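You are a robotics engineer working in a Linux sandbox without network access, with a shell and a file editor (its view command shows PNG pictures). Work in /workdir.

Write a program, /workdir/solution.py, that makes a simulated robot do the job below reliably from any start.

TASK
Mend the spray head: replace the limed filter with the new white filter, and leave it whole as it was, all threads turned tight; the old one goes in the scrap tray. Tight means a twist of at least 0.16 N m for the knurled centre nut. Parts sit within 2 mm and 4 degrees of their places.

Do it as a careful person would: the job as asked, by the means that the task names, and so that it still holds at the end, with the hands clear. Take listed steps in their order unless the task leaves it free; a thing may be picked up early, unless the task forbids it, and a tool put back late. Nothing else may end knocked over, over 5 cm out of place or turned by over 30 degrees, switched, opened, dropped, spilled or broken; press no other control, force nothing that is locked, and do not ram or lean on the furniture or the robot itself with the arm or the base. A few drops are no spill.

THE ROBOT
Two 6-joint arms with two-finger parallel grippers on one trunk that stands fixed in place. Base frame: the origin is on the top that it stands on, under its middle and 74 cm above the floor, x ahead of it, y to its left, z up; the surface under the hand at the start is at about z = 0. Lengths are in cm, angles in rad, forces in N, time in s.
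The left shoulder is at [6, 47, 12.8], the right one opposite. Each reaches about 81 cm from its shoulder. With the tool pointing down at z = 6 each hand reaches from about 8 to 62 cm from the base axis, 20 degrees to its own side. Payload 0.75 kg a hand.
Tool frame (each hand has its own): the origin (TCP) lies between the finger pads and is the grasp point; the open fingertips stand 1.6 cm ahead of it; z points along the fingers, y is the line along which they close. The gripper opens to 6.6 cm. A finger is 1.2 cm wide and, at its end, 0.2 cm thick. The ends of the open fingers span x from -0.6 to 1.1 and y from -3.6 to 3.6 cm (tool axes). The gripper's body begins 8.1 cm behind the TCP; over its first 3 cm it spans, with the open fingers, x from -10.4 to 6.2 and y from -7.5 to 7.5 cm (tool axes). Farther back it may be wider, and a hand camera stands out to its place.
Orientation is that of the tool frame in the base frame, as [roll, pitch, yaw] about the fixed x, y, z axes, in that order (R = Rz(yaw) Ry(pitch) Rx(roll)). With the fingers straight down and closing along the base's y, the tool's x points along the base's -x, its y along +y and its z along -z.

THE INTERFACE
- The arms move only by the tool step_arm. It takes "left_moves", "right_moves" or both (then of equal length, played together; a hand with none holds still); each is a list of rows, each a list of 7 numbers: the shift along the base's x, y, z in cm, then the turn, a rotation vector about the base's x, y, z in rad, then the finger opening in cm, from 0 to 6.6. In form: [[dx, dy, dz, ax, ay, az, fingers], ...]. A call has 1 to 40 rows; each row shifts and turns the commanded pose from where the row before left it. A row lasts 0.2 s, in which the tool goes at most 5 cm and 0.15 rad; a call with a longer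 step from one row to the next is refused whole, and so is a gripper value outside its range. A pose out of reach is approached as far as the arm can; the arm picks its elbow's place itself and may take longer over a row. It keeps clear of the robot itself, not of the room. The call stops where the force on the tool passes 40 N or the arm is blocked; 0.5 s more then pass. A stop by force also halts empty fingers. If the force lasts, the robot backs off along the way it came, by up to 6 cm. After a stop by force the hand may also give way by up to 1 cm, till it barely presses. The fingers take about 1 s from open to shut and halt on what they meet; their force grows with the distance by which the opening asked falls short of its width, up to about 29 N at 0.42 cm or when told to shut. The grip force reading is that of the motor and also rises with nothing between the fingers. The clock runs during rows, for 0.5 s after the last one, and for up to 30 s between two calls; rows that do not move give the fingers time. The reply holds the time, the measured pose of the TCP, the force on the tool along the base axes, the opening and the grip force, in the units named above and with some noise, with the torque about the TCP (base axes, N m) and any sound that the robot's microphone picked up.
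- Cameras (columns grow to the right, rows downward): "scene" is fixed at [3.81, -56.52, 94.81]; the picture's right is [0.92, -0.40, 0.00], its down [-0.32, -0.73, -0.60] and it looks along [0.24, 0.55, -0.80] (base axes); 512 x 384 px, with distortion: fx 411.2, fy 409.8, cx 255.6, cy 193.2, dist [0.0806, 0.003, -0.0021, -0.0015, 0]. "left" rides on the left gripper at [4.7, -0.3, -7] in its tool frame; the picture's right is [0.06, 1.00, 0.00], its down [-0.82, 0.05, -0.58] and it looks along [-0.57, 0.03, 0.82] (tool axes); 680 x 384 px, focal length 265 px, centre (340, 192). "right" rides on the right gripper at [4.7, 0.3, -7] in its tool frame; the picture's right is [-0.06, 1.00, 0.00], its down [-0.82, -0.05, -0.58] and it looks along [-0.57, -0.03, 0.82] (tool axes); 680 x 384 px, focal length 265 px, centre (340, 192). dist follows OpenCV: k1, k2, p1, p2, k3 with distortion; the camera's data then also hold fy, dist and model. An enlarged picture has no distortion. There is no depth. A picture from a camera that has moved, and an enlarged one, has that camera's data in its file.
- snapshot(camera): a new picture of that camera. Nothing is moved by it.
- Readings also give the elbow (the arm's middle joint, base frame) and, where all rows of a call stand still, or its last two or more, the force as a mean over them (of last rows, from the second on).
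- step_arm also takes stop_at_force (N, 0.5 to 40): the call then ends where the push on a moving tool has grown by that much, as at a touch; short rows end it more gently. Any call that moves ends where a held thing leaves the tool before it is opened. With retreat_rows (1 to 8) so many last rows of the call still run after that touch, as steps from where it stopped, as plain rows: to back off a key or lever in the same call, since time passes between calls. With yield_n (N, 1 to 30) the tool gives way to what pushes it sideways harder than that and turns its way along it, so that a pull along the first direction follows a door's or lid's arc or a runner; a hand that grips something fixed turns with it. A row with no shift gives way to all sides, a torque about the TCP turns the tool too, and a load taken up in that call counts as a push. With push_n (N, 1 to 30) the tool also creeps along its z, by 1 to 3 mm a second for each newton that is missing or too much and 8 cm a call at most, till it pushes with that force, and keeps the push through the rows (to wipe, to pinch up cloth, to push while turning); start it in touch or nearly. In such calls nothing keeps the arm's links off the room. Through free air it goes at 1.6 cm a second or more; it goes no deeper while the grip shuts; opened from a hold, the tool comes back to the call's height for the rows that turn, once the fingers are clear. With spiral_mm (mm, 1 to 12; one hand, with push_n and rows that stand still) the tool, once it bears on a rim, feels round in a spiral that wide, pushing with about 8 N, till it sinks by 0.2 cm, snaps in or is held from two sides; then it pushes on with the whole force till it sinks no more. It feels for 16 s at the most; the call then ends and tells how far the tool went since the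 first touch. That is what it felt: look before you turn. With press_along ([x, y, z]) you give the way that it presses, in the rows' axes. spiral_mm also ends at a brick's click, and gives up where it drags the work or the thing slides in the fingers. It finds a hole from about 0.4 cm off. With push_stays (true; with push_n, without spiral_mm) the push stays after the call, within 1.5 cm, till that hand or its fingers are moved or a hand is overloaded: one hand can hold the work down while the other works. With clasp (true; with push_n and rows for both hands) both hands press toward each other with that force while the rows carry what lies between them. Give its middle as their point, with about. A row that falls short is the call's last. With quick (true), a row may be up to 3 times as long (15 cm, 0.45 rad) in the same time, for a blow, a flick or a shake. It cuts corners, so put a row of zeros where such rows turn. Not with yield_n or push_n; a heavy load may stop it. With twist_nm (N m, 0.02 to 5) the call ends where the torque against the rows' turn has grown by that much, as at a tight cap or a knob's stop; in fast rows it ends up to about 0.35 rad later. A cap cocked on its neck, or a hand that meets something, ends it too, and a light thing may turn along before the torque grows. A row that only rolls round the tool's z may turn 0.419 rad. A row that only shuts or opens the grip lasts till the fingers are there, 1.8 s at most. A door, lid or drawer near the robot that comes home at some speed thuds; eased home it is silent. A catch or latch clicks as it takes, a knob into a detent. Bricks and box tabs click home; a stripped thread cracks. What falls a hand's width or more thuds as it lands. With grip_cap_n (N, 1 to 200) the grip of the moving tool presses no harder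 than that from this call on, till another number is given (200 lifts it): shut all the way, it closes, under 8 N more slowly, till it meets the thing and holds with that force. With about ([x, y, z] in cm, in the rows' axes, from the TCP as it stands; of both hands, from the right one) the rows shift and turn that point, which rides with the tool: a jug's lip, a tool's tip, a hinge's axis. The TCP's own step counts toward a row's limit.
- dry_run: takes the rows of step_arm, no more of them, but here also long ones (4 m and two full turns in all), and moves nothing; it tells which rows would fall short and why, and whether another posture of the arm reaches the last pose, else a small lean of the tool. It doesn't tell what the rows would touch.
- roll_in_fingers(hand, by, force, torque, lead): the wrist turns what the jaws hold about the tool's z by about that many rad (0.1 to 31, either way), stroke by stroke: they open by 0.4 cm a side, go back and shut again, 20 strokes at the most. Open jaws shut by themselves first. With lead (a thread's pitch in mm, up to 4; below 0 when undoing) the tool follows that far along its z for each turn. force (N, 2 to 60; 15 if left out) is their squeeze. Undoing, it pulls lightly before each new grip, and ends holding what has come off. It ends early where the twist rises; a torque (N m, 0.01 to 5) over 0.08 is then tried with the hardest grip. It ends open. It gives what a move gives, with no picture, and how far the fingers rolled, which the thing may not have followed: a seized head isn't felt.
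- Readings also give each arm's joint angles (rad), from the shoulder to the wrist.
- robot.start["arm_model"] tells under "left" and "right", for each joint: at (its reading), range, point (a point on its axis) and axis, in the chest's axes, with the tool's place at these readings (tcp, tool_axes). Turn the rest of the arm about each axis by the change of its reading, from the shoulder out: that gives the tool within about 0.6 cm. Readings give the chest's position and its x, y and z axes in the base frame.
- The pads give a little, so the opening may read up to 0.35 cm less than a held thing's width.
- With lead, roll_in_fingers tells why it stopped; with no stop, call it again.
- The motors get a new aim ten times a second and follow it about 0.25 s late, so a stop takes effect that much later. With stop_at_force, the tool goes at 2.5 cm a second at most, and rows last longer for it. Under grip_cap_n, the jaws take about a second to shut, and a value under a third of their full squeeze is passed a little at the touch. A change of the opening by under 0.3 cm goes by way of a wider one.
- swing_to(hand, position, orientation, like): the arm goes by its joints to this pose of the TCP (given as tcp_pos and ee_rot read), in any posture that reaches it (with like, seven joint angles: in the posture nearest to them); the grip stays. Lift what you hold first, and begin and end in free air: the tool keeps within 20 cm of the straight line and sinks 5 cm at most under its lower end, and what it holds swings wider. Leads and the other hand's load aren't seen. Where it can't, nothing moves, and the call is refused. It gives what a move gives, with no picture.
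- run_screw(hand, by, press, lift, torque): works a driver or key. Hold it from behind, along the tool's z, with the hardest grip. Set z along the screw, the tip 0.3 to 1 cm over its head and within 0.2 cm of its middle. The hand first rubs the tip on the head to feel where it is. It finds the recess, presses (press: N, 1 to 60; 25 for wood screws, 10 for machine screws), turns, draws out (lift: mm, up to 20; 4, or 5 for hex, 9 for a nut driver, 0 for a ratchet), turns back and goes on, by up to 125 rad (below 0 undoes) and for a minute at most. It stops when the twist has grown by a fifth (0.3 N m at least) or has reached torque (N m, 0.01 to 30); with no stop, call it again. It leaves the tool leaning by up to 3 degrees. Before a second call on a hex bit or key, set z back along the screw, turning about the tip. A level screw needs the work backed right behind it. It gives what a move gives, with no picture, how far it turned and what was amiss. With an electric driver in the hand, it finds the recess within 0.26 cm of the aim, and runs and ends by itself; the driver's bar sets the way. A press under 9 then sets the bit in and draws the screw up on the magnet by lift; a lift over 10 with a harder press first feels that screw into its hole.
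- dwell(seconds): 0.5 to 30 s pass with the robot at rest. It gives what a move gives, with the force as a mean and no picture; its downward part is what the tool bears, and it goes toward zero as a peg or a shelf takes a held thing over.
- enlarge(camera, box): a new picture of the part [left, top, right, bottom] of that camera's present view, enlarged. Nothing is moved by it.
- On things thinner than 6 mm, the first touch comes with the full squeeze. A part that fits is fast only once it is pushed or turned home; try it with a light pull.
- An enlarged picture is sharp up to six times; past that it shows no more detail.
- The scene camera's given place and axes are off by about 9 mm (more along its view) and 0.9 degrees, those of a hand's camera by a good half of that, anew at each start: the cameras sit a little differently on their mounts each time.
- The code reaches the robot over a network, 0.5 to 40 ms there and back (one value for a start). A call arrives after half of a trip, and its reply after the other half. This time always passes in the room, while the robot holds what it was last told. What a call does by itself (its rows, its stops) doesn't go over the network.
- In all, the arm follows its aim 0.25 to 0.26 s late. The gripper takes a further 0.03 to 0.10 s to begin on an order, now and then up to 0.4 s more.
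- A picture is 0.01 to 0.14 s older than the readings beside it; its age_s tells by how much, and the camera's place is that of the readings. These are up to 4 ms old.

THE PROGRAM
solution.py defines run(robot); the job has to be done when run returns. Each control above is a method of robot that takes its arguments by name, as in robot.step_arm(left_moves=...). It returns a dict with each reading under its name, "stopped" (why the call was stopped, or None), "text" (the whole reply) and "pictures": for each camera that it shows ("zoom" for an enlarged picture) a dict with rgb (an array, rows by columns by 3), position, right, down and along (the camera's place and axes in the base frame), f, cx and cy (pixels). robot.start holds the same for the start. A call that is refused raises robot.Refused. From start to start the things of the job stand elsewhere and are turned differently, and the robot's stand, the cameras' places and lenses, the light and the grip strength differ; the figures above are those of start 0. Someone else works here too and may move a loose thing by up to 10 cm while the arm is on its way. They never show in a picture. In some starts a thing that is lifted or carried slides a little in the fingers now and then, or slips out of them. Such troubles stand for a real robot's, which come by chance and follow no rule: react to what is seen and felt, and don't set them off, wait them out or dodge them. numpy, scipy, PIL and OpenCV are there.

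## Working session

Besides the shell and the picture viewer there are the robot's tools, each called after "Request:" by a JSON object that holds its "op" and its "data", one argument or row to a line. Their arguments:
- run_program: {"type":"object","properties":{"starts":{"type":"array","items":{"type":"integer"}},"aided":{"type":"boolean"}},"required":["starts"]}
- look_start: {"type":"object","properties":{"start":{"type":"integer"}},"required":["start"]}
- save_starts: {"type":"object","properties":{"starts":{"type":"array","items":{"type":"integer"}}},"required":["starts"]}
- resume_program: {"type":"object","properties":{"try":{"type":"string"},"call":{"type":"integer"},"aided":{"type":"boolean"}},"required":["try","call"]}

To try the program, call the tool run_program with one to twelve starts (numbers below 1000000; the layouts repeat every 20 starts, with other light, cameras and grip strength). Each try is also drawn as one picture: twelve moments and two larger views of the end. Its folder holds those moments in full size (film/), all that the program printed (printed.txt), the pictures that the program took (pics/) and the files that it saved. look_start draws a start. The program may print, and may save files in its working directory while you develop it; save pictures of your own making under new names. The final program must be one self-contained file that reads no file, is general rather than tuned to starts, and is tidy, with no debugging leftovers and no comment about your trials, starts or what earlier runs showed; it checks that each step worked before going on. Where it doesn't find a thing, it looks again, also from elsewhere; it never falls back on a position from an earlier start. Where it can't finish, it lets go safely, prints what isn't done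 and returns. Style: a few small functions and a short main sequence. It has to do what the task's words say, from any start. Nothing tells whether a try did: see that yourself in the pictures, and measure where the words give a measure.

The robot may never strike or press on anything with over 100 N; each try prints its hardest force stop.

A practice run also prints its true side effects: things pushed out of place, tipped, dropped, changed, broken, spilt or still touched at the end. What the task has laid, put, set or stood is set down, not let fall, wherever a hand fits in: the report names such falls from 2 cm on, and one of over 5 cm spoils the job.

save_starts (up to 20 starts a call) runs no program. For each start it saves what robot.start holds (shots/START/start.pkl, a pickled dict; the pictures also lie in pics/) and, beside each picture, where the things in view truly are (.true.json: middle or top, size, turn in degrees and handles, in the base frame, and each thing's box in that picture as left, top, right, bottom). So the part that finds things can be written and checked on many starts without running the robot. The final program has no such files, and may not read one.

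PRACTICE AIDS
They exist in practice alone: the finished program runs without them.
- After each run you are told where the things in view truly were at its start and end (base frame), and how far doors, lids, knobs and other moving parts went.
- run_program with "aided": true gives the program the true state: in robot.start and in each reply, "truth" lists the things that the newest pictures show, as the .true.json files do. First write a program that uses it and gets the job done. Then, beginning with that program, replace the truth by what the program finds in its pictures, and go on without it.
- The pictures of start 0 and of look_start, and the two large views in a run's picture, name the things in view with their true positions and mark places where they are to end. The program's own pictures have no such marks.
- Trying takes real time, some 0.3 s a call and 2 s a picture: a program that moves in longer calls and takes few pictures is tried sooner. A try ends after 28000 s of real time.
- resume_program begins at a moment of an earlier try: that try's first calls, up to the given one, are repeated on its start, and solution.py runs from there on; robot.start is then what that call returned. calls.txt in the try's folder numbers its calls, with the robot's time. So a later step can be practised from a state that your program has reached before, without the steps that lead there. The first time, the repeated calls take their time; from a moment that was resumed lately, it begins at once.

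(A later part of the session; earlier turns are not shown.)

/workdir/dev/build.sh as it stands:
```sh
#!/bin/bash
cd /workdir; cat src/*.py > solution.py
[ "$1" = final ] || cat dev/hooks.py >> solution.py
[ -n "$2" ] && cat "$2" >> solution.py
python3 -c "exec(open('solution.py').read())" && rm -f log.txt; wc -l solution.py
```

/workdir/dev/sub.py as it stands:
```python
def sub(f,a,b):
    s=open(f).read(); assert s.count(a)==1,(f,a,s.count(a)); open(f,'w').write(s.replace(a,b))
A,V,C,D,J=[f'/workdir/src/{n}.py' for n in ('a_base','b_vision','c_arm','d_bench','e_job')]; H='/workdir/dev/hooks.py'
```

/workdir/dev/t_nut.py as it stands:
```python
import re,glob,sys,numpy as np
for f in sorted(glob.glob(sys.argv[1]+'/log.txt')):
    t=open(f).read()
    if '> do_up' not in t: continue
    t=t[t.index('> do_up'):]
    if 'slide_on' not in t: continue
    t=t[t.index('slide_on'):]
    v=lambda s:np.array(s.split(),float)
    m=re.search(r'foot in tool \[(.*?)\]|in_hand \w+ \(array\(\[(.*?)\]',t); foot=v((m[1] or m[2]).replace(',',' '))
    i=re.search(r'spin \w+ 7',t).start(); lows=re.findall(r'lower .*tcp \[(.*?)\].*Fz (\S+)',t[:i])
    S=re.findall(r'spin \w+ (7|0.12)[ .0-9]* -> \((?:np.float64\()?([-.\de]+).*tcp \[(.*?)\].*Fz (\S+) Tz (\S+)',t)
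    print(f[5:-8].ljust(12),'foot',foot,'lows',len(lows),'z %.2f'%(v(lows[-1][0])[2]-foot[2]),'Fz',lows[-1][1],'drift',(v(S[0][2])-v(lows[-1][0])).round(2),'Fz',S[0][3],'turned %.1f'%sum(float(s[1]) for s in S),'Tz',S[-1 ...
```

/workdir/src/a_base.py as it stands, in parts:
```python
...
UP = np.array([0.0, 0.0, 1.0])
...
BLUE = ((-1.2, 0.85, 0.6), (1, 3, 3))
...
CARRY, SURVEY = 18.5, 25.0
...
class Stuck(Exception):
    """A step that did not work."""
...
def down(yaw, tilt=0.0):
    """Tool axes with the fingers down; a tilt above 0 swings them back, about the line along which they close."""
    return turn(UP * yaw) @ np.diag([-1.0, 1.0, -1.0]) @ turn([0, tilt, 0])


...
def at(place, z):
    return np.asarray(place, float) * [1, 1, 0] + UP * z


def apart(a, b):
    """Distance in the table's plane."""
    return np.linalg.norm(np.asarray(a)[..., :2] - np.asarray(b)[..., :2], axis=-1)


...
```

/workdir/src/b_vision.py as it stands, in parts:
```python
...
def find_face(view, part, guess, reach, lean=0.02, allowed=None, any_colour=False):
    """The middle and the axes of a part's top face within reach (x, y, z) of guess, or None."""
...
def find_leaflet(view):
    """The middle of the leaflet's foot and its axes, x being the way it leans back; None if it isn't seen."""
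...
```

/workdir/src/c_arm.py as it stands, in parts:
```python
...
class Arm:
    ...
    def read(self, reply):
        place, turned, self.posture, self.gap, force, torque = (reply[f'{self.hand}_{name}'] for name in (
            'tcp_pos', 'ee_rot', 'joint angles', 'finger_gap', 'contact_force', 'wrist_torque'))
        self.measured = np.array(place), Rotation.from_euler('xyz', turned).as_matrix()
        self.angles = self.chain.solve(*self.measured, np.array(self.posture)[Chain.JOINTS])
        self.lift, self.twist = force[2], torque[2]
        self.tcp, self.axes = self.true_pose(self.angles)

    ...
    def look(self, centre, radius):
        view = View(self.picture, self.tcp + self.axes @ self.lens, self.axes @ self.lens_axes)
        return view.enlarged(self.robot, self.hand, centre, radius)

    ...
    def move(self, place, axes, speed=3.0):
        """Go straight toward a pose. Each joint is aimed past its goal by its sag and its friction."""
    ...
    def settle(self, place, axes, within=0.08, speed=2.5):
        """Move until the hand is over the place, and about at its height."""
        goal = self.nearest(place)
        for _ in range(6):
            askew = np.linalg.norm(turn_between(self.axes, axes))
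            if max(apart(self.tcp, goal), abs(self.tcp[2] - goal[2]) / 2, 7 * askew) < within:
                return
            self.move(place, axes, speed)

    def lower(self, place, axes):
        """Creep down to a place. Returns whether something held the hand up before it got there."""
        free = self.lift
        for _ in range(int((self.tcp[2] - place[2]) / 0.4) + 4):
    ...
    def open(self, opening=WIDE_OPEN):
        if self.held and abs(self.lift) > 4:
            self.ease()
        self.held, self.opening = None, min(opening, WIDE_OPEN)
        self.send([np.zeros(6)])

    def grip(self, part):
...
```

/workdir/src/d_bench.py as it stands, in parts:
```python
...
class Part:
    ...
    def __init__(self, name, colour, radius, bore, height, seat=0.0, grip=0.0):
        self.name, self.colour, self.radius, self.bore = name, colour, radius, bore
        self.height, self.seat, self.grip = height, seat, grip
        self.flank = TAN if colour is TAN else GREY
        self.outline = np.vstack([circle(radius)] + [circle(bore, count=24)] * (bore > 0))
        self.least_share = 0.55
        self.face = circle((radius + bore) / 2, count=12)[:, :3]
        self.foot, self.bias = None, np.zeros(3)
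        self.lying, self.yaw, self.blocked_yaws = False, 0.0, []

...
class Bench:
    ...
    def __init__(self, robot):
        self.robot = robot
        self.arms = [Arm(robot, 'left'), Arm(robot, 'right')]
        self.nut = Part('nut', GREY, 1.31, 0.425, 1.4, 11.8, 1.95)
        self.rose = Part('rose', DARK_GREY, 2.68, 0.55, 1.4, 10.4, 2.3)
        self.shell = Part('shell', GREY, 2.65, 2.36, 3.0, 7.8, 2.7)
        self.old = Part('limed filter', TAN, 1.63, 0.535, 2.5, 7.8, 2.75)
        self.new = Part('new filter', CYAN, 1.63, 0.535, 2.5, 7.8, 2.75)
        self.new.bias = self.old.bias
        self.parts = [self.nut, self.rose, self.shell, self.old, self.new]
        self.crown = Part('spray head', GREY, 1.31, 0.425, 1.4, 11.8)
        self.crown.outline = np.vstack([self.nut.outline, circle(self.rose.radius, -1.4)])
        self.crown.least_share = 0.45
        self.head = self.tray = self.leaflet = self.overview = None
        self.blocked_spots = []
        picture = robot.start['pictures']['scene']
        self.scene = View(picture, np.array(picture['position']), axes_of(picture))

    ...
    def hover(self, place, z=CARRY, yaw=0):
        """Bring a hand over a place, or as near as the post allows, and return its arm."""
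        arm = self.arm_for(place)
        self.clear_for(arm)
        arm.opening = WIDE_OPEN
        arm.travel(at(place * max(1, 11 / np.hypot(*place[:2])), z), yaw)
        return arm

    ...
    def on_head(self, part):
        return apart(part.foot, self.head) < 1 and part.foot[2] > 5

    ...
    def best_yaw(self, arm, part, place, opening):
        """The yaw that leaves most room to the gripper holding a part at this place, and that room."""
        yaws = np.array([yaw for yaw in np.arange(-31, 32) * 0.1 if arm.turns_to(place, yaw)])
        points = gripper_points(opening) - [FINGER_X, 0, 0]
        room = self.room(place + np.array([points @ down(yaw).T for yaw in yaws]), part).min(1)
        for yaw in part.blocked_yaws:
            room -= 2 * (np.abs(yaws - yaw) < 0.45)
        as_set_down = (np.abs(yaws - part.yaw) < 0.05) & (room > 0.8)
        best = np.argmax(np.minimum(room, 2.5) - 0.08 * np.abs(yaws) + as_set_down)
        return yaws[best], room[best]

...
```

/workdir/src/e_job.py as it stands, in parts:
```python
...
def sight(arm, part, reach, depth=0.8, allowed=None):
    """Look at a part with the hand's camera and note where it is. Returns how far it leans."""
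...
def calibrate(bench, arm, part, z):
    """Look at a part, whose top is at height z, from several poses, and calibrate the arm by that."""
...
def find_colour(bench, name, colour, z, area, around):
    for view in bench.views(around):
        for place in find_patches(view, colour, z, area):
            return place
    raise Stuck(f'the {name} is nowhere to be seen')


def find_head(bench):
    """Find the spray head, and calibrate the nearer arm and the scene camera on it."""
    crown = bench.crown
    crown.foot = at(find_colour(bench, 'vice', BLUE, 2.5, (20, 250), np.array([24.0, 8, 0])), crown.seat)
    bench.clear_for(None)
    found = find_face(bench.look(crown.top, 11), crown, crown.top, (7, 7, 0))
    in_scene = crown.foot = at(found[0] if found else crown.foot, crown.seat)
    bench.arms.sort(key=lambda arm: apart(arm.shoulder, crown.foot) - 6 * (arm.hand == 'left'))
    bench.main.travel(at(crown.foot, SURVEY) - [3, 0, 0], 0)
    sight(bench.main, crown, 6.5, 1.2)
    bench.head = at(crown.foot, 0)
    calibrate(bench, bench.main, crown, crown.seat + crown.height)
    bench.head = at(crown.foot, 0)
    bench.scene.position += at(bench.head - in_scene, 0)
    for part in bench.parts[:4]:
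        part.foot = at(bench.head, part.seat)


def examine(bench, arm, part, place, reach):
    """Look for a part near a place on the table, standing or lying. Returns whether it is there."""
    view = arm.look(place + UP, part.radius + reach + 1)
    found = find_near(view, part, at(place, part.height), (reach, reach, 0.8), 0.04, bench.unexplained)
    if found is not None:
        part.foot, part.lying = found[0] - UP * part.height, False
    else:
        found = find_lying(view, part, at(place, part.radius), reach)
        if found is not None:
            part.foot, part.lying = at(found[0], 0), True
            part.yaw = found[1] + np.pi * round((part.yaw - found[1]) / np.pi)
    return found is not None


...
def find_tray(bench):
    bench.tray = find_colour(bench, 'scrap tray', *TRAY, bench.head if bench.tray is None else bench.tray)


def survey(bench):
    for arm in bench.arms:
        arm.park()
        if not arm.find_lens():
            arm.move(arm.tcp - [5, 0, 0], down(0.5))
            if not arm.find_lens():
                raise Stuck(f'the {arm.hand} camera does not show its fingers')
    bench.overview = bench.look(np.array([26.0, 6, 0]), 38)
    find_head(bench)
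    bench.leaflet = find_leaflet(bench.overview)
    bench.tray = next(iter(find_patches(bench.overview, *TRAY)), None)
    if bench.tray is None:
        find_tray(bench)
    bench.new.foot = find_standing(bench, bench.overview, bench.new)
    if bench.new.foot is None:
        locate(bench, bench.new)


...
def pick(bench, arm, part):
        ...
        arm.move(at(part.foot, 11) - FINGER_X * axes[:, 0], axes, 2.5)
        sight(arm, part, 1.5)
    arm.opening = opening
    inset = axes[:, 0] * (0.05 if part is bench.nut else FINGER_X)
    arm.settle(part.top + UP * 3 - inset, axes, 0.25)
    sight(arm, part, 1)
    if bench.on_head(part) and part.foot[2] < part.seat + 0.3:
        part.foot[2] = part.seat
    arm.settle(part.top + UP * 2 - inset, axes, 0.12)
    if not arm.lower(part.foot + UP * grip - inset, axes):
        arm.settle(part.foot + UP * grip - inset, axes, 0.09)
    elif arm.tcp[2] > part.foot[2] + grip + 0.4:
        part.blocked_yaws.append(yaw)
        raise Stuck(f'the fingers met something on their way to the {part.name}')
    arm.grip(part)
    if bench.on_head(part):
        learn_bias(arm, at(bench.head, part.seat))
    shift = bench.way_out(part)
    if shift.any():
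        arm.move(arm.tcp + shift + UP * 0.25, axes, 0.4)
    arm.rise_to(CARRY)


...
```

View /workdir/pics/m.png

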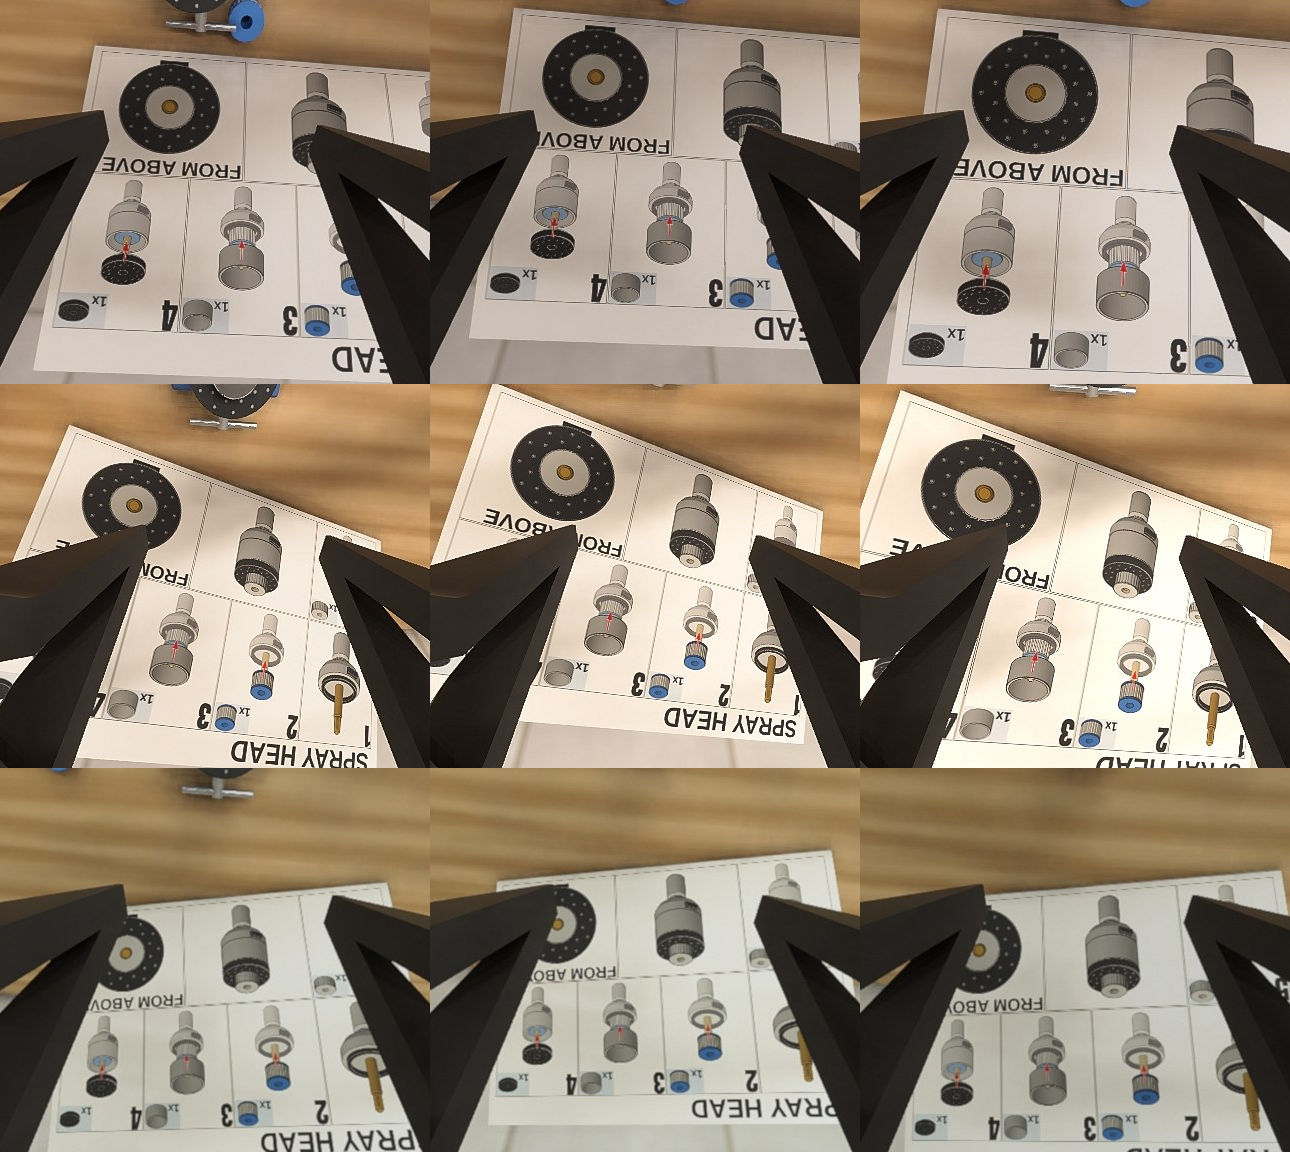

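```bash
cd /workdir && python3 - <<'EOF'
exec(open('dev/sub.py').read())
s=open(J).read()
a=s.index('def find_head(bench):'); b=s.index('def examine(')
s=s[:a]+'''def find_head(bench):
    """Find the spray head and the leaflet behind it, and calibrate the nearer arm and the scene camera on the head."""
    def in_scene():
        return find_face(bench.look(crown.top, 11), crown, crown.top, (7, 7, 0))

    crown = bench.crown
    crown.foot = at(find_colour(bench, 'vice', BLUE, 2.5, (20, 250), np.array([24.0, 8, 0])), crown.seat)
    found = in_scene()
    crown.foot = at(found[0] if found else crown.foot, crown.seat)
    bench.arms.sort(key=lambda arm: apart(arm.shoulder, crown.foot) - 6 * (arm.hand == 'left'))
    arm = bench.hover(crown.foot - [3, 0, 0], SURVEY)
    sight(arm, crown, 6.5, 1.2)
    bench.head = at(crown.foot, 0)
    calibrate(bench, arm, crown, crown.seat + crown.height)
    bench.head = at(crown.foot, 0)
    arm.move(bench.head + [4, 0, SURVEY], down(0, -0.2))
    found = found or in_scene()
    if found:
        bench.scene.position += at(bench.head - found[0], 0)
    bench.leaflet = find_leaflet(arm.look(bench.head, 100)) or find_leaflet(bench.overview)
    for part in bench.parts[:4]:
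        part.foot = at(bench.head, part.seat)


'''+s[b:]
open(J,'w').write(s)
sub(J,"    bench.leaflet = find_leaflet(bench.overview)\n    bench.tray =","    bench.tray =")
sub(D,"least_share = 0.45","least_share = 0.4")
sub(J,'''    arm.settle(part.top + UP * 2 - inset, axes, 0.12)
''','''    part.tried_yaws.append(yaw)
    arm.settle(part.top + UP * 2 - inset, axes, 0.12)
''')
sub(J,'''        part.blocked_yaws.append(yaw)
''','')
sub(J,'''    arm.grip(part)
    if bench.on_head(part):
        learn_bias''','''    arm.grip(part)
    part.tried_yaws.clear()
    if bench.on_head(part):
        learn_bias''')
sub(D,"self.lying, self.yaw, self.blocked_yaws","self.lying, self.yaw, self.tried_yaws")
sub(D,"in part.blocked_yaws","in part.tried_yaws")
sub(C,'''            self.move(place, axes, speed)

    def lower''','''            self.move(place, axes, speed)
            if self.lift > 14:
                raise Stuck(f'the {self.hand} hand met something')

    def lower''')
EOF
dev/build.sh dev; cat src/*.py | awk 'length>120'; python3 dev/t_nut.py 'runs/034_*'; grep -E "spin|grip" runs/034_start203/log.txt | cut -c1-190 | sed -n '1,14p;40,75p'
```

```text
1342 solution.py
034_start203 foot [ 0.13 -0.06  1.68] lows 1 z 12.99 Fz 15.3 drift [-0.36  0.09 -0.68] Fz 7.2 turned 38.4 Tz 0.32
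034_start206 foot [ 0.12 -0.02  1.5 ] lows 1 z 12.61 Fz 8.7 drift [-0.06 -0.08 -0.12] Fz 11.1 turned 39.0 Tz 0.45
034_start207 foot [-0.1  -0.05  2.43] lows 1 z 12.70 Fz 11.0 drift [ 0.03  0.16 -0.84] Fz 5.2 turned 38.5 Tz 0.33
  39.8 #26    spin left 7 -> (4.074279031283206, False) tcp [20.95  4.03 13.6 ] tilt [-0.  0.] Fz 2.7 Tz 0.0 gap 4.22 q6 -2.84
  42.3 #29    grip left nut -> None tcp [21.04  3.94 13.72] tilt [ 0.2 -0.1] Fz 3.9 Tz 0.02 gap 2.58 q6 -2.85
  45.6 #30    spin left -7 -> (-5.686726416122569, False) tcp [21.02  3.91 13.82] tilt [ 0.1 -0.3] Fz 0.2 Tz -0.01 gap 2.58 q6 2.84
  50.4 #33    spin left 7 -> (5.682241824655996, False) tcp [21.07  4.05 13.76] tilt [ 0.1 -0.2] Fz 0.7 Tz 0.03 gap 3.76 q6 -2.83
  52.1 #35    grip left nut -> None tcp [21.    3.99 13.75] tilt [ 0.2 -0.1] Fz -0.4 Tz 0.04 gap 2.52 q6 -2.83
  55.5 #36    spin left -7 -> (-5.66374196117715, False) tcp [21.01  4.02 13.85] tilt [ 0.2 -0.2] Fz 4.6 Tz -0.04 gap 2.51 q6 2.83
  61.3 #39    spin left 7 -> (5.6765971948667495, False) tcp [21.04  4.12 13.89] tilt [0.3 0. ] Fz -1.6 Tz -0.06 gap 3.81 q6 -2.84
  66.0 #45    grip left nut -> None tcp [21.05  3.94 13.9 ] tilt [-0.2  0. ] Fz 0.3 Tz 0.03 gap 2.52 q6 -2.85
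  69.3 #46    spin left -7 -> (-5.6798287711137645, False) tcp [21.    3.92 13.98] tilt [-0.1 -0. ] Fz 4.2 Tz 0.01 gap 2.52 q6 2.83
  74.4 #49    spin left 7 -> (5.683779239742895, False) tcp [21.04  3.91 13.95] tilt [ 0.1 -0. ] Fz 1.8 Tz 0.05 gap 3.82 q6 -2.84
  76.8 #52    grip left nut -> None tcp [21.01  4.   13.85] tilt [-0.  0.] Fz -0.4 Tz -0.03 gap 2.55 q6 -2.85
  80.2 #53    spin left -7 -> (-5.684842519414101, False) tcp [21.01  4.   13.99] tilt [ 0.1 -0. ] Fz -1.6 Tz -0.02 gap 2.55 q6 2.83
  84.5 #55    spin left 7 -> (5.67588487076511, False) tcp [21.07  4.02 14.07] tilt [0.2 0.1] Fz -0.6 Tz -0.01 gap 3.73 q6 -2.83
  86.2 #57    grip left nut -> None tcp [21.02  3.97 14.07] tilt [ 0.2 -0.1] Fz 2.8 Tz -0.03 gap 2.58 q6 -2.84
 334.9 #280     grip left shell -> None tcp [21.02 26.59  2.44] tilt [ 0.1 -0.2] Fz 0.1 Tz 0.03 gap 5.27 q6 0.93
 360.5 #306     plan_grip left rose (0.0, 6.6, 2.3)
 365.3 #311     plan_grip left rose (0.0, 6.6, 2.3)
 376.3 #323     grip left rose -> None tcp [12.02 16.08  2.1 ] tilt [-0.1  0.2] Fz -0.1 Tz 0.04 gap 5.41 q6 1.37
 403.6 #345     plan_grip left nut (0.0, 4.220000000000001, 1.95)
 408.4 #350     plan_grip left nut (0.0, 4.220000000000001, 1.95)
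 420.6 #364     grip left nut -> None tcp [20.43 17.37  1.65] tilt [ 0.2 -0.3] Fz -0.9 Tz 0.03 gap 2.58 q6 1.11
 427.5 #369   spin left -7 -> (-1.621234472775658, False) tcp [21.08  3.82 18.6 ] tilt [-0.1  0.1] Fz -1.4 Tz 0.02 gap 2.58 q6 2.85
 450.4 #385   spin left 7 -> (5.683529377613142, False) tcp [20.86  4.18 13.99] tilt [ 1.  -0.2] Fz 7.2 Tz -0.01 gap 2.53 q6 -2.83
 466.3 #395   spin left -7 -> (-1.6009850014285911, False) tcp [21.02  4.08 14.22] tilt [-0.1  0.3] Fz 0.7 Tz -0.03 gap 4.18 q6 2.83
 468.0 #397   grip left nut -> None tcp [21.03  4.12 14.08] tilt [-0.1  0.3] Fz 0.8 Tz -0.01 gap 2.55 q6 2.84
 471.4 #398   spin left 7 -> (5.679371219199718, False) tcp [20.95  4.05 13.99] tilt [-0.1  0.3] Fz 0.8 Tz 0.07 gap 2.54 q6 -2.84
 475.6 #400   spin left -7 -> (-5.6897492750862035, False) tcp [21.04  4.16 14.02] tilt [0.  0.5] Fz -1.1 Tz 0.04 gap 3.82 q6 2.84
 479.0 #404   grip left nut -> None tcp [21.01  4.07 14.25] tilt [0.1 0.2] Fz 3.1 Tz 0.03 gap 2.57 q6 2.84
 482.4 #405   spin left 7 -> (5.674224240782808, False) tcp [21.    4.03 14.17] tilt [-0.1  0.1] Fz -0.9 Tz 0.0 gap 2.55 q6 -2.83
 486.6 #407   spin left -7 -> (-5.68013967106924, False) tcp [21.06  4.18 14.18] tilt [0.1 0.4] Fz -1.6 Tz 0.01 gap 3.83 q6 2.84
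 490.0 #411   grip left nut -> None tcp [21.01  3.92 14.24] tilt [-0.  -0.3] Fz 0.1 Tz 0.06 gap 2.58 q6 2.84
 493.4 #412   spin left 7 -> (5.674032133745686, False) tcp [21.04  3.94 14.13] tilt [ 0.  -0.2] Fz -0.1 Tz 0.01 gap 2.58 q6 -2.84
 497.6 #414   spin left -7 -> (-5.678676845054233, False) tcp [21.02  3.96 14.17] tilt [-0.  -0.3] Fz -0.6 Tz -0.03 gap 3.78 q6 2.83
 499.3 #416   grip left nut -> None tcp [21.    3.96 14.18] tilt [-0.  -0.3] Fz 0.1 Tz 0.03 gap 2.58 q6 2.84
 502.7 #417   spin left 7 -> (5.677530266838763, False) tcp [21.03  3.97 14.07] tilt [-0.  -0.3] Fz -1.3 Tz 0.03 gap 2.58 q6 -2.84
 507.0 #419   spin left -7 -> (-5.6895580667143495, False) tcp [21.07  3.97 14.06] tilt [ 0.1 -0.4] Fz 0.3 Tz 0.05 gap 3.77 q6 2.84
 508.7 #421   grip left nut -> None tcp [21.01  3.95 14.06] tilt [ 0.1 -0.4] Fz 0.1 Tz 0.01 gap 2.57 q6 2.84
 512.0 #422   spin left 7 -> (5.67853720313219, False) tcp [21.04  3.97 13.96] tilt [ 0.  -0.4] Fz 0.0 Tz 0.02 gap 2.57 q6 -2.84
 517.1 #424   spin left -7 -> (-5.678899442091332, False) tcp [21.14  4.02 13.91] tilt [ 0.2 -0.5] Fz -2.1 Tz 0.01 gap 3.76 q6 2.83
 518.8 #426   grip left nut -> None tcp [21.01  3.98 13.93] tilt [ 0.2 -0.5] Fz 0.5 Tz -0.01 gap 2.52 q6 2.83
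 521.5 #427   spin left 7 -> (3.6890621525065, True) tcp [21.04  4.06 13.89] tilt [-0.  -0.5] Fz 4.9 Tz -0.12 gap 2.51 q6 -0.86
 522.6 #428     spin left 0.12 -> (0.0750933308253745, False) tcp [21.04  4.06 13.89] tilt [-0.2 -0.6] Fz 1.8 Tz 0.21 gap 2.51 q6 -0.93
 523.8 #429     spin left 0.12 -> (0.11534282302306398, False) tcp [21.05  4.06 13.89] tilt [-0.4 -0.6] Fz -0.1 Tz 0.25 gap 2.51 q6 -1.05
 524.9 #430     spin left 0.12 -> (0.12328978546119784, False) tcp [21.06  4.06 13.89] tilt [-0.6 -0.7] Fz 0.6 Tz 0.26 gap 2.51 q6 -1.17
 526.1 #431     spin left 0.12 -> (0.12106215886589022, False) tcp [21.08  4.07 13.88] tilt [-0.7 -0.7] Fz 0.2 Tz 0.3 gap 2.51 q6 -1.29
 527.2 #432     spin left 0.12 -> (0.11891226981850656, False) tcp [21.1   4.04 13.9 ] tilt [-0.8 -0.8] Fz 1.2 Tz 0.32 gap 2.51 q6 -1.41
 528.4 #433     spin left 0.12 -> (0.11411056026768174, False) tcp [21.12  4.04 13.9 ] tilt [-0.7 -0.8] Fz -1.4 Tz 0.32 gap 2.52 q6 -1.52
```

```bash
cd /workdir && for s in 203 207; do awk '/> do_up/{p=1} p&&/> slide_on/{q=1} q{print; n++} n>30{exit}' runs/034_start$s/log.txt | cut -c1-200; echo; done
```

```text
 427.5 #369   > slide_on left 12.540000000000001
 427.5 #370       face v059_nut [0.1  0.02 0.58] share 0.94 lean [1.6 0.8] off guess [-0.17  0.02 -0.17] err None tilt None cpu 0.2
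 427.5 #370     upright left 1.616367628752421 nut tilt [0. 0.] foot in tool [ 0.13 -0.06  1.68] bias [-0.09  0.03 -0.3 ] foot [21.15  3.7  16.92] Fz -1.4
 428.5 #371     move left [21.    4.14 16.18] 2.5  err [-0.09 -0.2  -0.05] rot [0.3 0.1 0.1] Fz 1.6 gap 2.58
 429.3 #372     move left [21.    4.14 16.18] 2.5  err [-0.18  0.04 -0.02] rot [-0.1 -0.2  0.1] Fz 1.7 gap 2.58
 430.0 #373     move left [21.    4.14 16.18] 2.5  err [-0.01  0.07  0.07] rot [-0.3 -0.2  0.2] Fz -2.7 gap 2.58
 430.8 #374     move left [21.    4.14 15.28] 2.5  err [ 0.1  -0.01 -0.01] rot [ 0.1  0.1 -0.2] Fz 1.5 gap 2.58
 431.5 #375     move left [21.    4.14 15.28] 2.5  err [-0.05  0.02 -0.33] rot [ 0.2  0.1 -0.2] Fz 2.0 gap 2.58
 432.3 #376     move left [21.    4.14 15.28] 2.5  err [-0.13  0.03 -0.13] rot [0.  0.2 0.1] Fz -3.2 gap 2.58
 433.0 #377     move left [21.    4.14 15.28] 2.5  err [-0.01 -0.09  0.22] rot [-0.2 -0.3 -0.1] Fz -3.1 gap 2.58
 433.8 #378     move left [21.    4.14 15.28] 2.5  err [-0.04 -0.09  0.24] rot [-0.2 -0.2 -0.1] Fz 0.8 gap 2.58
 434.5 #379     move left [21.    4.14 15.28] 2.5  err [-0.05  0.08  0.01] rot [0.1 0.1 0.2] Fz 2.6 gap 2.58
 435.6 #380       move left [21.    4.14 14.74] 0.4  err [ 0.23 -0.03 -0.04] rot [-0.1  0.   0.2] Fz 2.5 gap 2.58
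 436.5 #381       move left [21.    4.14 14.15] 0.4  err [ 0.22 -0.05  0.52] rot [-0.7 -0.4  0.3] Fz 15.3 gap 2.58
 436.5 #381     lower left [21.    4.14 13.62] -> True tcp [21.22  4.09 14.67] tilt [ 0.4 -0.7] Fz 15.3 Tz 0.01 gap 2.58 q6 2.85
 436.5 #382       face v060_nut [0.16 0.03 0.48] share 0.82 lean [1.2 0.3] off guess [-0.11  0.03 -0.27] err None tilt None cpu 0.3
 436.5 #382     upright left 1.616367628752421 nut tilt [0. 0.] foot in tool [ 0.19 -0.05  1.58] bias [-0.09  0.03 -0.3 ] foot [21.28  3.91 13.09] Fz 15.3
 446.8 #383       STOPPED stopped in row 2 (left hand): it sank and bears again, or is held from two sides; the commanded pose is now the measured one
 446.8 #383     feel_in left -> None tcp [20.99  4.28 14.06] tilt [ 0.7 -1.1] Fz 2.5 Tz -0.03 gap 2.53 q6 2.86
 446.8 #384       face v061_nut [0.12 0.02 0.41] share 0.92 lean [0.6 0.9] off guess [-0.15  0.02 -0.34] err None tilt None cpu 0.2
 446.8 #384     upright left 1.616367628752421 nut tilt [0. 0.] foot in tool [ 0.15 -0.06  1.51] bias [-0.09  0.03 -0.3 ] foot [21.06  4.13 12.56] Fz 2.5
 450.4 #385   spin left 7 -> (5.683529377613142, False) tcp [20.86  4.18 13.99] tilt [ 1.  -0.2] Fz 7.2 Tz -0.01 gap 2.53 q6 -2.83
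 452.3 #387   open left 4.2 -> None tcp [20.9   4.22 14.17] tilt [1.5 0. ] Fz -4.1 Tz -0.01 gap 4.23 q6 -2.82
 453.8 #388   move left [20.9   4.22 16.17] 0.7  err [ 0.02 -0.17  0.6 ] rot [-0.7 -0.3 -0.1] Fz -2.9 gap 4.23
 454.6 #389   move left [20.9   4.22 18.5 ] 2.5  err [ 0.01 -0.05  0.22] rot [-0.4 -0.2 -0. ] Fz -3.7 gap 4.23
 462.1 #391   move left [21.07  4.01 18.5 ]  err [ 0.    0.29 -0.35] rot [ 0.5  0.1 -0.3] Fz -2.4 gap 6.62
 463.1 #392   move left [21.07  4.01 15.83] 2.5  err [ 0.05  0.07 -0.17] rot [ 0.2 -0.   0.4] Fz 2.2 gap 4.18
 464.0 #393     move left [21.07  4.01 15.11] 0.4  err [-0.08  0.02 -0.21] rot [0.2 0.2 0. ] Fz 2.8 gap 4.18
 465.0 #394     move left [21.07  4.01 14.53] 0.4  err [-0.09  0.   -0.13] rot [0.1 0.2 0. ] Fz 3.0 gap 4.18
 465.0 #394   lower left [21.07  4.01 14.53] -> False tcp [20.98  4.01 14.4 ] tilt [-0.2  0.1] Fz 3.0 Tz 0.0 gap 4.18 q6 1.23
 466.3 #395   spin left -7 -> (-1.6009850014285911, False) tcp [21.02  4.08 14.22] tilt [-0.1  0.3] Fz 0.7 Tz -0.03 gap 4.18 q6 2.83

 489.9 #420   > slide_on left 12.540000000000001
 489.9 #421       face v086_nut [-0.19  0.02  1.16] share 0.94 lean [ 1.5 -0.9] off guess [-0.46  0.02  0.41] err None tilt None cpu 0.3
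 489.9 #421     upright left 1.586252287218068 nut tilt [0. 0.] foot in tool [-0.1  -0.05  2.43] bias [-0.07  0.08 -0.13] foot [15.71 13.37 16.08] Fz -0.2
 490.9 #422     move left [15.64 13.27 16.93] 2.5  err [0.   0.09 0.21] rot [-0.2  0.   0.4] Fz 2.0 gap 2.48
 491.6 #423     move left [15.64 13.27 16.03] 2.5  err [ 0.02 -0.01  0.01] rot [-0.1  0.   0.2] Fz 3.0 gap 2.48
 492.6 #424       move left [15.64 13.27 15.5 ] 0.4  err [ 0.03 -0.01  0.01] rot [ 0.1  0.2 -0.2] Fz 2.7 gap 2.48
 493.5 #425       move left [15.64 13.27 14.96] 0.4  err [ 0.05 -0.26  0.17] rot [-0.6 -0.  -0.2] Fz 11.0 gap 2.49
 493.5 #425     lower left [15.64 13.27 14.37] -> True tcp [15.69 13.01 15.13] tilt [ 0.  -0.6] Fz 11.0 Tz -0.01 gap 2.49 q6 2.84
 493.5 #426       face v087_nut [-0.13  0.01  1.05] share 0.93 lean [-8.1  0.5] off guess [-0.4   0.01  0.3 ] err None tilt None cpu 0.4
 493.5 #426     upright left 1.586252287218068 nut tilt [ 0.1 -8.1] foot in tool [-0.23 -0.06  2.32] bias [-0.07  0.08 -0.13] foot [15.74 12.91 12.8 ] Fz 11.0
 510.9 #427     feel_in left -> None tcp [15.57 13.14 14.49] tilt [ 1.  -0.6] Fz 5.7 Tz -0.03 gap 2.48 q6 2.86
 510.9 #428       face v088_nut [-0.3  -0.02  0.63] share 0.97 lean [2.5 0.1] off guess [-0.57 -0.02 -0.12] err None tilt None cpu 0.4
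 510.9 #428     upright left 1.586252287218068 nut tilt [0. 0.] foot in tool [-0.22 -0.08  1.9 ] bias [-0.07  0.08 -0.13] foot [15.65 13.36 12.59] Fz 5.7
 514.8 #429   spin left 7 -> (5.706551022843222, False) tcp [15.72 13.17 14.29] tilt [ 0.8 -0.2] Fz 5.2 Tz 0.06 gap 2.48 q6 -2.84
 516.5 #431   open left 4.2 -> None tcp [15.58 12.95 14.2 ] tilt [ 1.  -0.9] Fz 2.4 Tz -0.01 gap 4.22 q6 -2.84
 517.8 #432   move left [15.58 12.95 16.2 ] 0.7  err [-0.09  0.02 -0.88] rot [0.5 0.2 0.2] Fz -3.6 gap 4.22
 518.7 #433   move left [15.58 12.95 18.5 ] 2.5  err [-0.1   0.13 -0.31] rot [-0.3  0.   0.3] Fz -4.6 gap 4.22
 526.2 #435   move left [15.68 13.37 18.5 ]  err [-0.07 -0.1   0.14] rot [ 0.3  0.2 -0.3] Fz -1.4 gap 6.59
 527.1 #436   move left [15.68 13.37 15.83] 2.5  err [ 0.1  -0.07  0.28] rot [-0.6 -0.1  0.2] Fz 3.0 gap 4.2
 528.1 #437     move left [15.68 13.37 15.56] 0.4  err [ 0.02 -0.07  0.02] rot [0.  0.1 0.1] Fz 2.8 gap 4.2
 529.0 #438     move left [15.68 13.37 15.03] 0.4  err [-0.08 -0.05  0.08] rot [0.2 0.1 0. ] Fz 2.8 gap 4.2
 529.9 #439     move left [15.68 13.37 14.56] 0.4  err [-0.05  0.   -0.07] rot [ 0.   0.1 -0.1] Fz 2.4 gap 4.2
 529.9 #439   lower left [15.68 13.37 14.53] -> False tcp [15.63 13.38 14.48] tilt [-0.1  0. ] Fz 2.4 Tz 0.03 gap 4.2 q6 1.26
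 531.2 #440   spin left -7 -> (-1.5789503345643539, False) tcp [15.62 13.42 14.34] tilt [-0.1  0. ] Fz 1.3 Tz 0.01 gap 4.2 q6 2.84
 533.1 #442   grip left nut -> None tcp [15.61 13.5  14.33] tilt [-0.2  0.2] Fz -0.7 Tz 0.03 gap 2.57 q6 2.84
 536.4 #443   spin left 7 -> (5.6783887746721735, False) tcp [15.53 13.45 14.23] tilt [-0.2  0.3] Fz 0.2 Tz 0.04 gap 2.56 q6 -2.84
 537.3 #444   open left 3.8 -> None tcp [15.54 13.42 14.23] tilt [-0.2  0.1] Fz 0.5 Tz 0.03 gap 3.84 q6 -2.85
 540.6 #445   spin left -7 -> (-5.682175300680798, False) tcp [15.58 13.42 14.28] tilt [-0.2  0.1] Fz -0.8 Tz -0.01 gap 3.84 q6 2.83
 541.4 #446   move left [15.68 13.37 14.26] 2.5  err [-0.09  0.05  0.06] rot [0.  0.2 0.6] Fz -1.1 gap 3.84
 542.1 #447   move left [15.68 13.37 14.26] 2.5  err [ 0.02 -0.04  0.06] rot [-0.2 -0.1  0.4] Fz -0.2 gap 3.84
 543.7 #449   grip left nut -> None tcp [15.61 13.29 14.32] tilt [-0.1 -0.2] Fz 0.8 Tz 0.02 gap 2.52 q6 2.84
```

Request:
{"op": "run_program", "data": {
  "starts": [210,211,212,213,214,215,216,217,218,219,221,201]
}}

```text
start 210: the program ran to its end; ended at 544 s after 430 calls; force stops 0; side effects: none; picture: runs/038_start210/film.png
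truly, at the start (base frame, cm): white filter middle [32.9, 21.6, 1.3], turned -18.0 degrees; chrome shell middle [20.8, 14.0, 9.3], turned -90.0 degrees; spray rose middle [20.8, 14.0, 11.1], turned -90.0 degrees; knurled centre nut middle [20.8, 14.0, 12.5], turned -90.0 degrees; scrap tray top [20.9, -7.1, 0.4], turned -82.0 degrees; leaflet middle [50.0, 21.9, 13.3], turned -90.0 degrees; descaler carton middle [51.8, 71.0, 3.0], turned -85.0 degrees
truly, at the end (base frame, cm): white filter middle [20.9, 14.0, 9.1], turned -17.0 degrees; chrome shell middle [20.9, 13.9, 9.3], turned -90.0 degrees; spray rose middle [20.9, 14.0, 11.1], turned -91.0 degrees; knurled centre nut middle [20.8, 14.0, 12.5], turned -50.0 degrees; limed filter middle [20.5, -7.3, 1.7], turned -90.0 degrees; scrap tray top [20.9, -7.1, 0.4], turned -82.0 degrees; leaflet middle [50.0, 21.9, 13.3], turned -90.0 degrees; descaler carton middle [51.8, 71.0, 3.0], turned -85.0 degrees
 543.5 #430 PRINT The spray head is mended.
 543.5 #430 END cpu 53

start 211: the program ran to its end; ended at 547 s after 439 calls; force stops 0; side effects: none; picture: runs/038_start211/film.png
truly, at the start (base frame, cm): white filter middle [13.2, 17.2, 1.3], turned 15.0 degrees; chrome shell middle [20.8, 9.0, 9.3], turned -90.0 degrees; spray rose middle [20.8, 9.0, 11.1], turned -90.0 degrees; knurled centre nut middle [20.8, 9.0, 12.5], turned -90.0 degrees; scrap tray top [23.4, -20.5, 0.4], turned -51.0 degrees; leaflet middle [40.9, 20.9, 13.3], turned -86.0 degrees; scrap tray middle [23.4, -20.5, 1.5], turned -51.0 degrees
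truly, at the end (base frame, cm): chrome shell middle [20.8, 9.0, 9.3], turned -104.0 degrees; spray rose middle [20.8, 8.9, 11.1], turned -91.0 degrees; knurled centre nut middle [20.8, 9.0, 12.5], turned -21.0 degrees; limed filter middle [23.0, -20.2, 1.7], turned -90.0 degrees; scrap tray top [23.4, -20.5, 0.4], turned -51.0 degrees; leaflet middle [40.9, 20.9, 13.3], turned -86.0 degrees; scrap tray middle [23.4, -20.5, 1.5], turned -51.0 degrees; descaler carton middle [51.8, 66.0, 3.0], turned -85.0 degrees
 547.3 #439 PRINT The spray head is mended.
 547.3 #439 END cpu 52

start 212: the program ran to its end; ended at 523 s after 420 calls; force stops 0; side effects: none; picture: runs/038_start212/film.png
truly, at the start (base frame, cm): white filter middle [24.2, -5.1, 1.3], turned -24.0 degrees; chrome shell middle [20.8, 9.0, 9.3], turned -90.0 degrees; spray rose middle [20.8, 9.0, 11.1], turned -90.0 degrees; knurled centre nut middle [20.8, 9.0, 12.5], turned -90.0 degrees; scrap tray top [12.9, -13.7, 0.4], turned -111.0 degrees; leaflet middle [48.5, 12.0, 13.3], turned -80.0 degrees; scrap tray middle [12.9, -13.7, 1.5], turned -111.0 degrees
truly, at the end (base frame, cm): chrome shell middle [20.9, 9.0, 9.3], turned -98.0 degrees; spray rose middle [20.8, 8.9, 11.1], turned -100.0 degrees; knurled centre nut middle [20.8, 9.0, 12.5], turned -22.0 degrees; limed filter middle [12.4, -12.9, 1.7], turned -76.0 degrees; scrap tray top [12.9, -13.7, 0.4], turned -111.0 degrees; descaler carton middle [51.8, 66.0, 3.0], turned -85.0 degrees; leaflet middle [48.5, 12.0, 13.3], turned -80.0 degrees; scrap tray middle [12.9, -13.7, 1.5], turned -111.0 degrees
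 522.9 #420 PRINT The spray head is mended.
 522.9 #420 END cpu 54

start 213: the program ran to its end; ended at 567 s after 461 calls; force stops 0; side effects: none; picture: runs/038_start213/film.png
truly, at the start (base frame, cm): white filter middle [25.3, -7.4, 1.3], turned 170.0 degrees; chrome shell middle [30.8, 9.0, 9.3], turned -90.0 degrees; spray rose middle [30.8, 9.0, 11.1], turned -90.0 degrees; knurled centre nut middle [30.8, 9.0, 12.5], turned -90.0 degrees; scrap tray top [39.2, -11.4, 0.4], turned -16.0 degrees; scrap tray middle [39.2, -11.4, 1.5], turned -16.0 degrees; leaflet middle [60.3, 7.4, 13.3], turned -88.0 degrees
truly, at the end (base frame, cm): white filter middle [30.8, 9.0, 9.1], turned 168.0 degrees; chrome shell middle [30.9, 8.9, 9.3], turned -91.0 degrees; spray rose middle [30.8, 8.9, 11.1], turned -93.0 degrees; knurled centre nut middle [30.8, 9.0, 12.5], turned -2.0 degrees; limed filter middle [38.4, -11.0, 1.7], turned -90.0 degrees; scrap tray top [39.2, -11.4, 0.4], turned -16.0 degrees
 567.2 #461 PRINT The spray head is mended.
 567.2 #461 END cpu 53

start 214: the program ran to its end; ended at 512 s after 421 calls; force stops 0; side effects: none; picture: runs/038_start214/film.png
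truly, at the start (base frame, cm): white filter middle [15.4, 9.0, 1.3], turned 172.0 degrees; chrome shell middle [20.8, 19.0, 9.3], turned -90.0 degrees; spray rose middle [20.8, 19.0, 11.1], turned -90.0 degrees; knurled centre nut middle [20.8, 19.0, 12.5], turned -90.0 degrees; scrap tray top [21.1, -12.6, 0.4], turned 96.0 degrees; leaflet middle [47.9, 12.2, 13.3], turned -91.0 degrees
truly, at the end (base frame, cm): chrome shell middle [20.9, 19.0, 9.3], turned -91.0 degrees; spray rose middle [20.8, 19.1, 11.1], turned -92.0 degrees; knurled centre nut middle [20.8, 19.0, 12.5], turned -13.0 degrees; limed filter middle [21.4, -12.7, 1.7], turned -90.0 degrees; scrap tray top [21.1, -12.6, 0.4], turned 96.0 degrees; scrap tray middle [21.1, -12.6, 1.5], turned 96.0 degrees; leaflet middle [47.9, 12.2, 13.3], turned -91.0 degrees; descaler carton middle [51.8, 76.0, 3.0], turned -85.0 degrees
 511.9 #421 PRINT The spray head is mended.
 511.9 #421 END cpu 52

start 215: the program ran to its end; ended at 549 s after 436 calls; force stops 0; side effects: none; picture: runs/038_start215/film.png
truly, at the start (base frame, cm): white filter middle [17.5, 0.0, 1.3], turned 115.0 degrees; chrome shell middle [15.8, 14.0, 9.3], turned -90.0 degrees; spray rose middle [15.8, 14.0, 11.1], turned -90.0 degrees; knurled centre nut middle [15.8, 14.0, 12.5], turned -90.0 degrees; scrap tray top [15.3, -11.5, 0.4], turned -85.0 degrees; leaflet middle [41.1, 23.6, 13.3], turned -94.0 degrees; descaler carton middle [46.8, 71.0, 3.0], turned -85.0 degrees
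truly, at the end (base frame, cm): chrome shell middle [15.9, 14.1, 9.3], turned -91.0 degrees; spray rose middle [15.8, 13.9, 11.1], turned -91.0 degrees; knurled centre nut middle [15.8, 14.0, 12.5], turned -7.0 degrees; limed filter middle [14.5, -11.5, 1.7], turned -38.0 degrees; scrap tray top [15.3, -11.5, 0.4], turned -85.0 degrees; leaflet middle [41.1, 23.6, 13.3], turned -94.0 degrees; descaler carton middle [46.8, 71.0, 3.0], turned -85.0 degrees
 549.2 #436 PRINT The spray head is mended.
 549.2 #436 END cpu 53

start 216: the program ran to its end; ended at 528 s after 438 calls; force stops 0; side effects: none; picture: runs/038_start216/film.png
truly, at the start (base frame, cm): white filter middle [28.2, -5.0, 1.3], turned 21.0 degrees; chrome shell middle [30.8, 14.0, 9.3], turned -90.0 degrees; spray rose middle [30.8, 14.0, 11.1], turned -90.0 degrees; knurled centre nut middle [30.8, 14.0, 12.5], turned -90.0 degrees; scrap tray top [24.7, -20.1, 0.4], turned -86.0 degrees; scrap tray middle [24.7, -20.1, 1.5], turned -86.0 degrees; leaflet middle [54.2, 17.5, 13.3], turned -74.0 degrees
truly, at the end (base frame, cm): white filter middle [30.8, 14.0, 9.1], turned 16.0 degrees; chrome shell middle [30.8, 13.9, 9.3], turned -91.0 degrees; spray rose middle [30.8, 13.9, 11.1], turned -92.0 degrees; knurled centre nut middle [30.8, 14.0, 12.5], turned -25.0 degrees; limed filter middle [24.3, -20.3, 1.7], turned -90.0 degrees; scrap tray top [24.7, -20.1, 0.4], turned -86.0 degrees; scrap tray middle [24.7, -20.1, 1.5], turned -86.0 degrees; leaflet middle [54.2, 17.5, 13.3], turned -74.0 degrees
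 279.5 #219 PRINT Trouble: the new filter is not where it was.
 528.5 #438 PRINT The spray head is mended.
 528.5 #438 END cpu 56

start 217: the program ran to its end; ended at 528 s after 420 calls; force stops 0; side effects: none; picture: runs/038_start217/film.png
truly, at the start (base frame, cm): white filter middle [38.2, -6.7, 1.3], turned -173.0 degrees; chrome shell middle [30.8, 14.0, 9.3], turned -90.0 degrees; spray rose middle [30.8, 14.0, 11.1], turned -90.0 degrees; knurled centre nut middle [30.8, 14.0, 12.5], turned -90.0 degrees; scrap tray top [21.3, 3.0, 0.4], turned 105.0 degrees; leaflet middle [52.1, 17.6, 13.3], turned -92.0 degrees; scrap tray middle [21.3, 3.0, 1.5], turned 105.0 degrees
truly, at the end (base frame, cm): white filter middle [30.7, 14.0, 9.1], turned 124.0 degrees; chrome shell middle [30.8, 13.9, 9.3], turned -92.0 degrees; spray rose middle [30.8, 13.9, 11.1], turned -92.0 degrees; knurled centre nut middle [30.8, 14.0, 12.5], turned -14.0 degrees; limed filter middle [20.8, 2.8, 1.7], turned -90.0 degrees; scrap tray top [21.3, 3.0, 0.4], turned 105.0 degrees; leaflet middle [52.1, 17.6, 13.3], turned -92.0 degrees
 527.9 #420 PRINT The spray head is mended.
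 527.9 #420 END cpu 53

start 218: the program ran to its end; ended at 554 s after 440 calls; force stops 0; side effects: none; picture: runs/038_start218/film.png
truly, at the start (base frame, cm): white filter middle [13.9, -5.3, 1.3], turned -99.0 degrees; chrome shell middle [25.8, 9.0, 9.3], turned -90.0 degrees; spray rose middle [25.8, 9.0, 11.1], turned -90.0 degrees; knurled centre nut middle [25.8, 9.0, 12.5], turned -90.0 degrees; scrap tray top [26.3, -12.9, 0.4], turned -55.0 degrees; scrap tray middle [26.3, -12.9, 1.5], turned -55.0 degrees; leaflet middle [53.5, 1.5, 13.3], turned -86.0 degrees
truly, at the end (base frame, cm): chrome shell middle [25.9, 9.0, 9.3], turned -91.0 degrees; spray rose middle [25.8, 9.0, 11.1], turned -92.0 degrees; knurled centre nut middle [25.8, 9.0, 12.5], turned -10.0 degrees; limed filter middle [26.1, -13.0, 1.7], turned -170.0 degrees; scrap tray top [26.3, -12.8, 0.4], turned -55.0 degrees; descaler carton middle [56.8, 66.0, 3.0], turned -85.0 degrees; scrap tray middle [26.3, -12.8, 1.5], turned -55.0 degrees
 553.5 #440 PRINT The spray head is mended.
 553.5 #440 END cpu 53

start 219: the program ran to its end; ended at 751 s after 602 calls; force stops 0; side effects: none; picture: runs/038_start219/film.png
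truly, at the start (base frame, cm): white filter middle [12.4, 5.7, 1.3], turned 18.0 degrees; chrome shell middle [30.8, 19.0, 9.3], turned -90.0 degrees; spray rose middle [30.8, 19.0, 11.1], turned -90.0 degrees; knurled centre nut middle [30.8, 19.0, 12.5], turned -90.0 degrees; scrap tray top [25.5, -1.4, 0.4], turned -124.0 degrees; leaflet middle [52.9, 14.3, 13.3], turned -86.0 degrees
truly, at the end (base frame, cm): chrome shell middle [30.9, 18.9, 9.3], turned -92.0 degrees; spray rose middle [30.8, 19.0, 11.1], turned -87.0 degrees; knurled centre nut middle [30.8, 19.0, 12.5], turned 27.0 degrees; limed filter middle [25.2, -1.8, 1.7], turned -90.0 degrees; scrap tray top [25.5, -1.4, 0.4], turned -124.0 degrees; leaflet middle [52.9, 14.3, 13.3], turned -86.0 degrees
 340.9 #297 PRINT Trouble: the fingers did not close on the nut.
 462.7 #386 PRINT Trouble: the nut is not in the fingers.
 463.5 #387     STOPPED stopped in row 1 (left hand): the held thing left the tool; the commanded pose is now the measured one
 488.4 #408       STOPPED stopped in row 3 (left hand): the held thing left the tool; the commanded pose is now the measured one
 488.4 #408 PRINT Trouble: the nut is not in the fingers.
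 618.6 #501 PRINT Trouble: the nut binds too early.
 751.1 #602 PRINT The spray head is mended.
 751.1 #602 END cpu 57

start 221: the program ran to its end; ended at 573 s after 445 calls; force stops 0; side effects: none; picture: runs/038_start221/film.png
truly, at the start (base frame, cm): white filter middle [26.0, 3.1, 1.3], turned -175.0 degrees; chrome shell middle [20.8, -1.0, 9.3], turned -90.0 degrees; spray rose middle [20.8, -1.0, 11.1], turned -90.0 degrees; knurled centre nut middle [20.8, -1.0, 12.5], turned -90.0 degrees; scrap tray top [15.4, -26.9, 0.4], turned -101.0 degrees; leaflet middle [39.3, 8.7, 13.3], turned -91.0 degrees; scrap tray middle [15.4, -26.9, 1.5], turned -101.0 degrees
truly, at the end (base frame, cm): white filter middle [20.9, -1.0, 9.1], turned 101.0 degrees; chrome shell middle [20.9, -1.1, 9.3], turned -92.0 degrees; spray rose middle [20.8, -1.1, 11.1], turned -91.0 degrees; knurled centre nut middle [20.8, -1.0, 12.5], turned -15.0 degrees; limed filter middle [15.3, -26.8, 1.7], turned -81.0 degrees; scrap tray top [15.4, -26.9, 0.4], turned -101.0 degrees; descaler carton middle [51.8, 56.0, 3.0], turned -85.0 degrees; scrap tray middle [15.4, -26.9, 1.5], turned -101.0 degrees; leaflet middle [39.3, 8.7, 13.3], turned -91.0 degrees
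 573.1 #445 PRINT The spray head is mended.
 573.1 #445 END cpu 64

start 201: the program ran to its end; ended at 535 s after 438 calls; force stops 0; side effects: none; picture: runs/038_start201/film.png
truly, at the start (base frame, cm): white filter middle [26.0, 3.1, 1.3], turned -175.0 degrees; chrome shell middle [20.8, -1.0, 9.3], turned -90.0 degrees; spray rose middle [20.8, -1.0, 11.1], turned -90.0 degrees; knurled centre nut middle [20.8, -1.0, 12.5], turned -90.0 degrees; scrap tray top [15.4, -26.9, 0.4], turned -101.0 degrees; leaflet middle [39.3, 8.7, 13.3], turned -91.0 degrees; scrap tray middle [15.4, -26.9, 1.5], turned -101.0 degrees
truly, at the end (base frame, cm): white filter middle [20.8, -1.1, 9.1], turned 116.0 degrees; chrome shell middle [20.8, -1.0, 9.3], turned -106.0 degrees; limed filter middle [14.8, -26.9, 1.7], turned -90.0 degrees; scrap tray top [15.4, -26.8, 0.4], turned -101.0 degrees; scrap tray middle [15.4, -26.8, 1.5], turned -101.0 degrees; leaflet middle [39.3, 8.7, 13.3], turned -91.0 degrees
 535.2 #438 PRINT The spray head is mended.
 535.2 #438 END cpu 55
```

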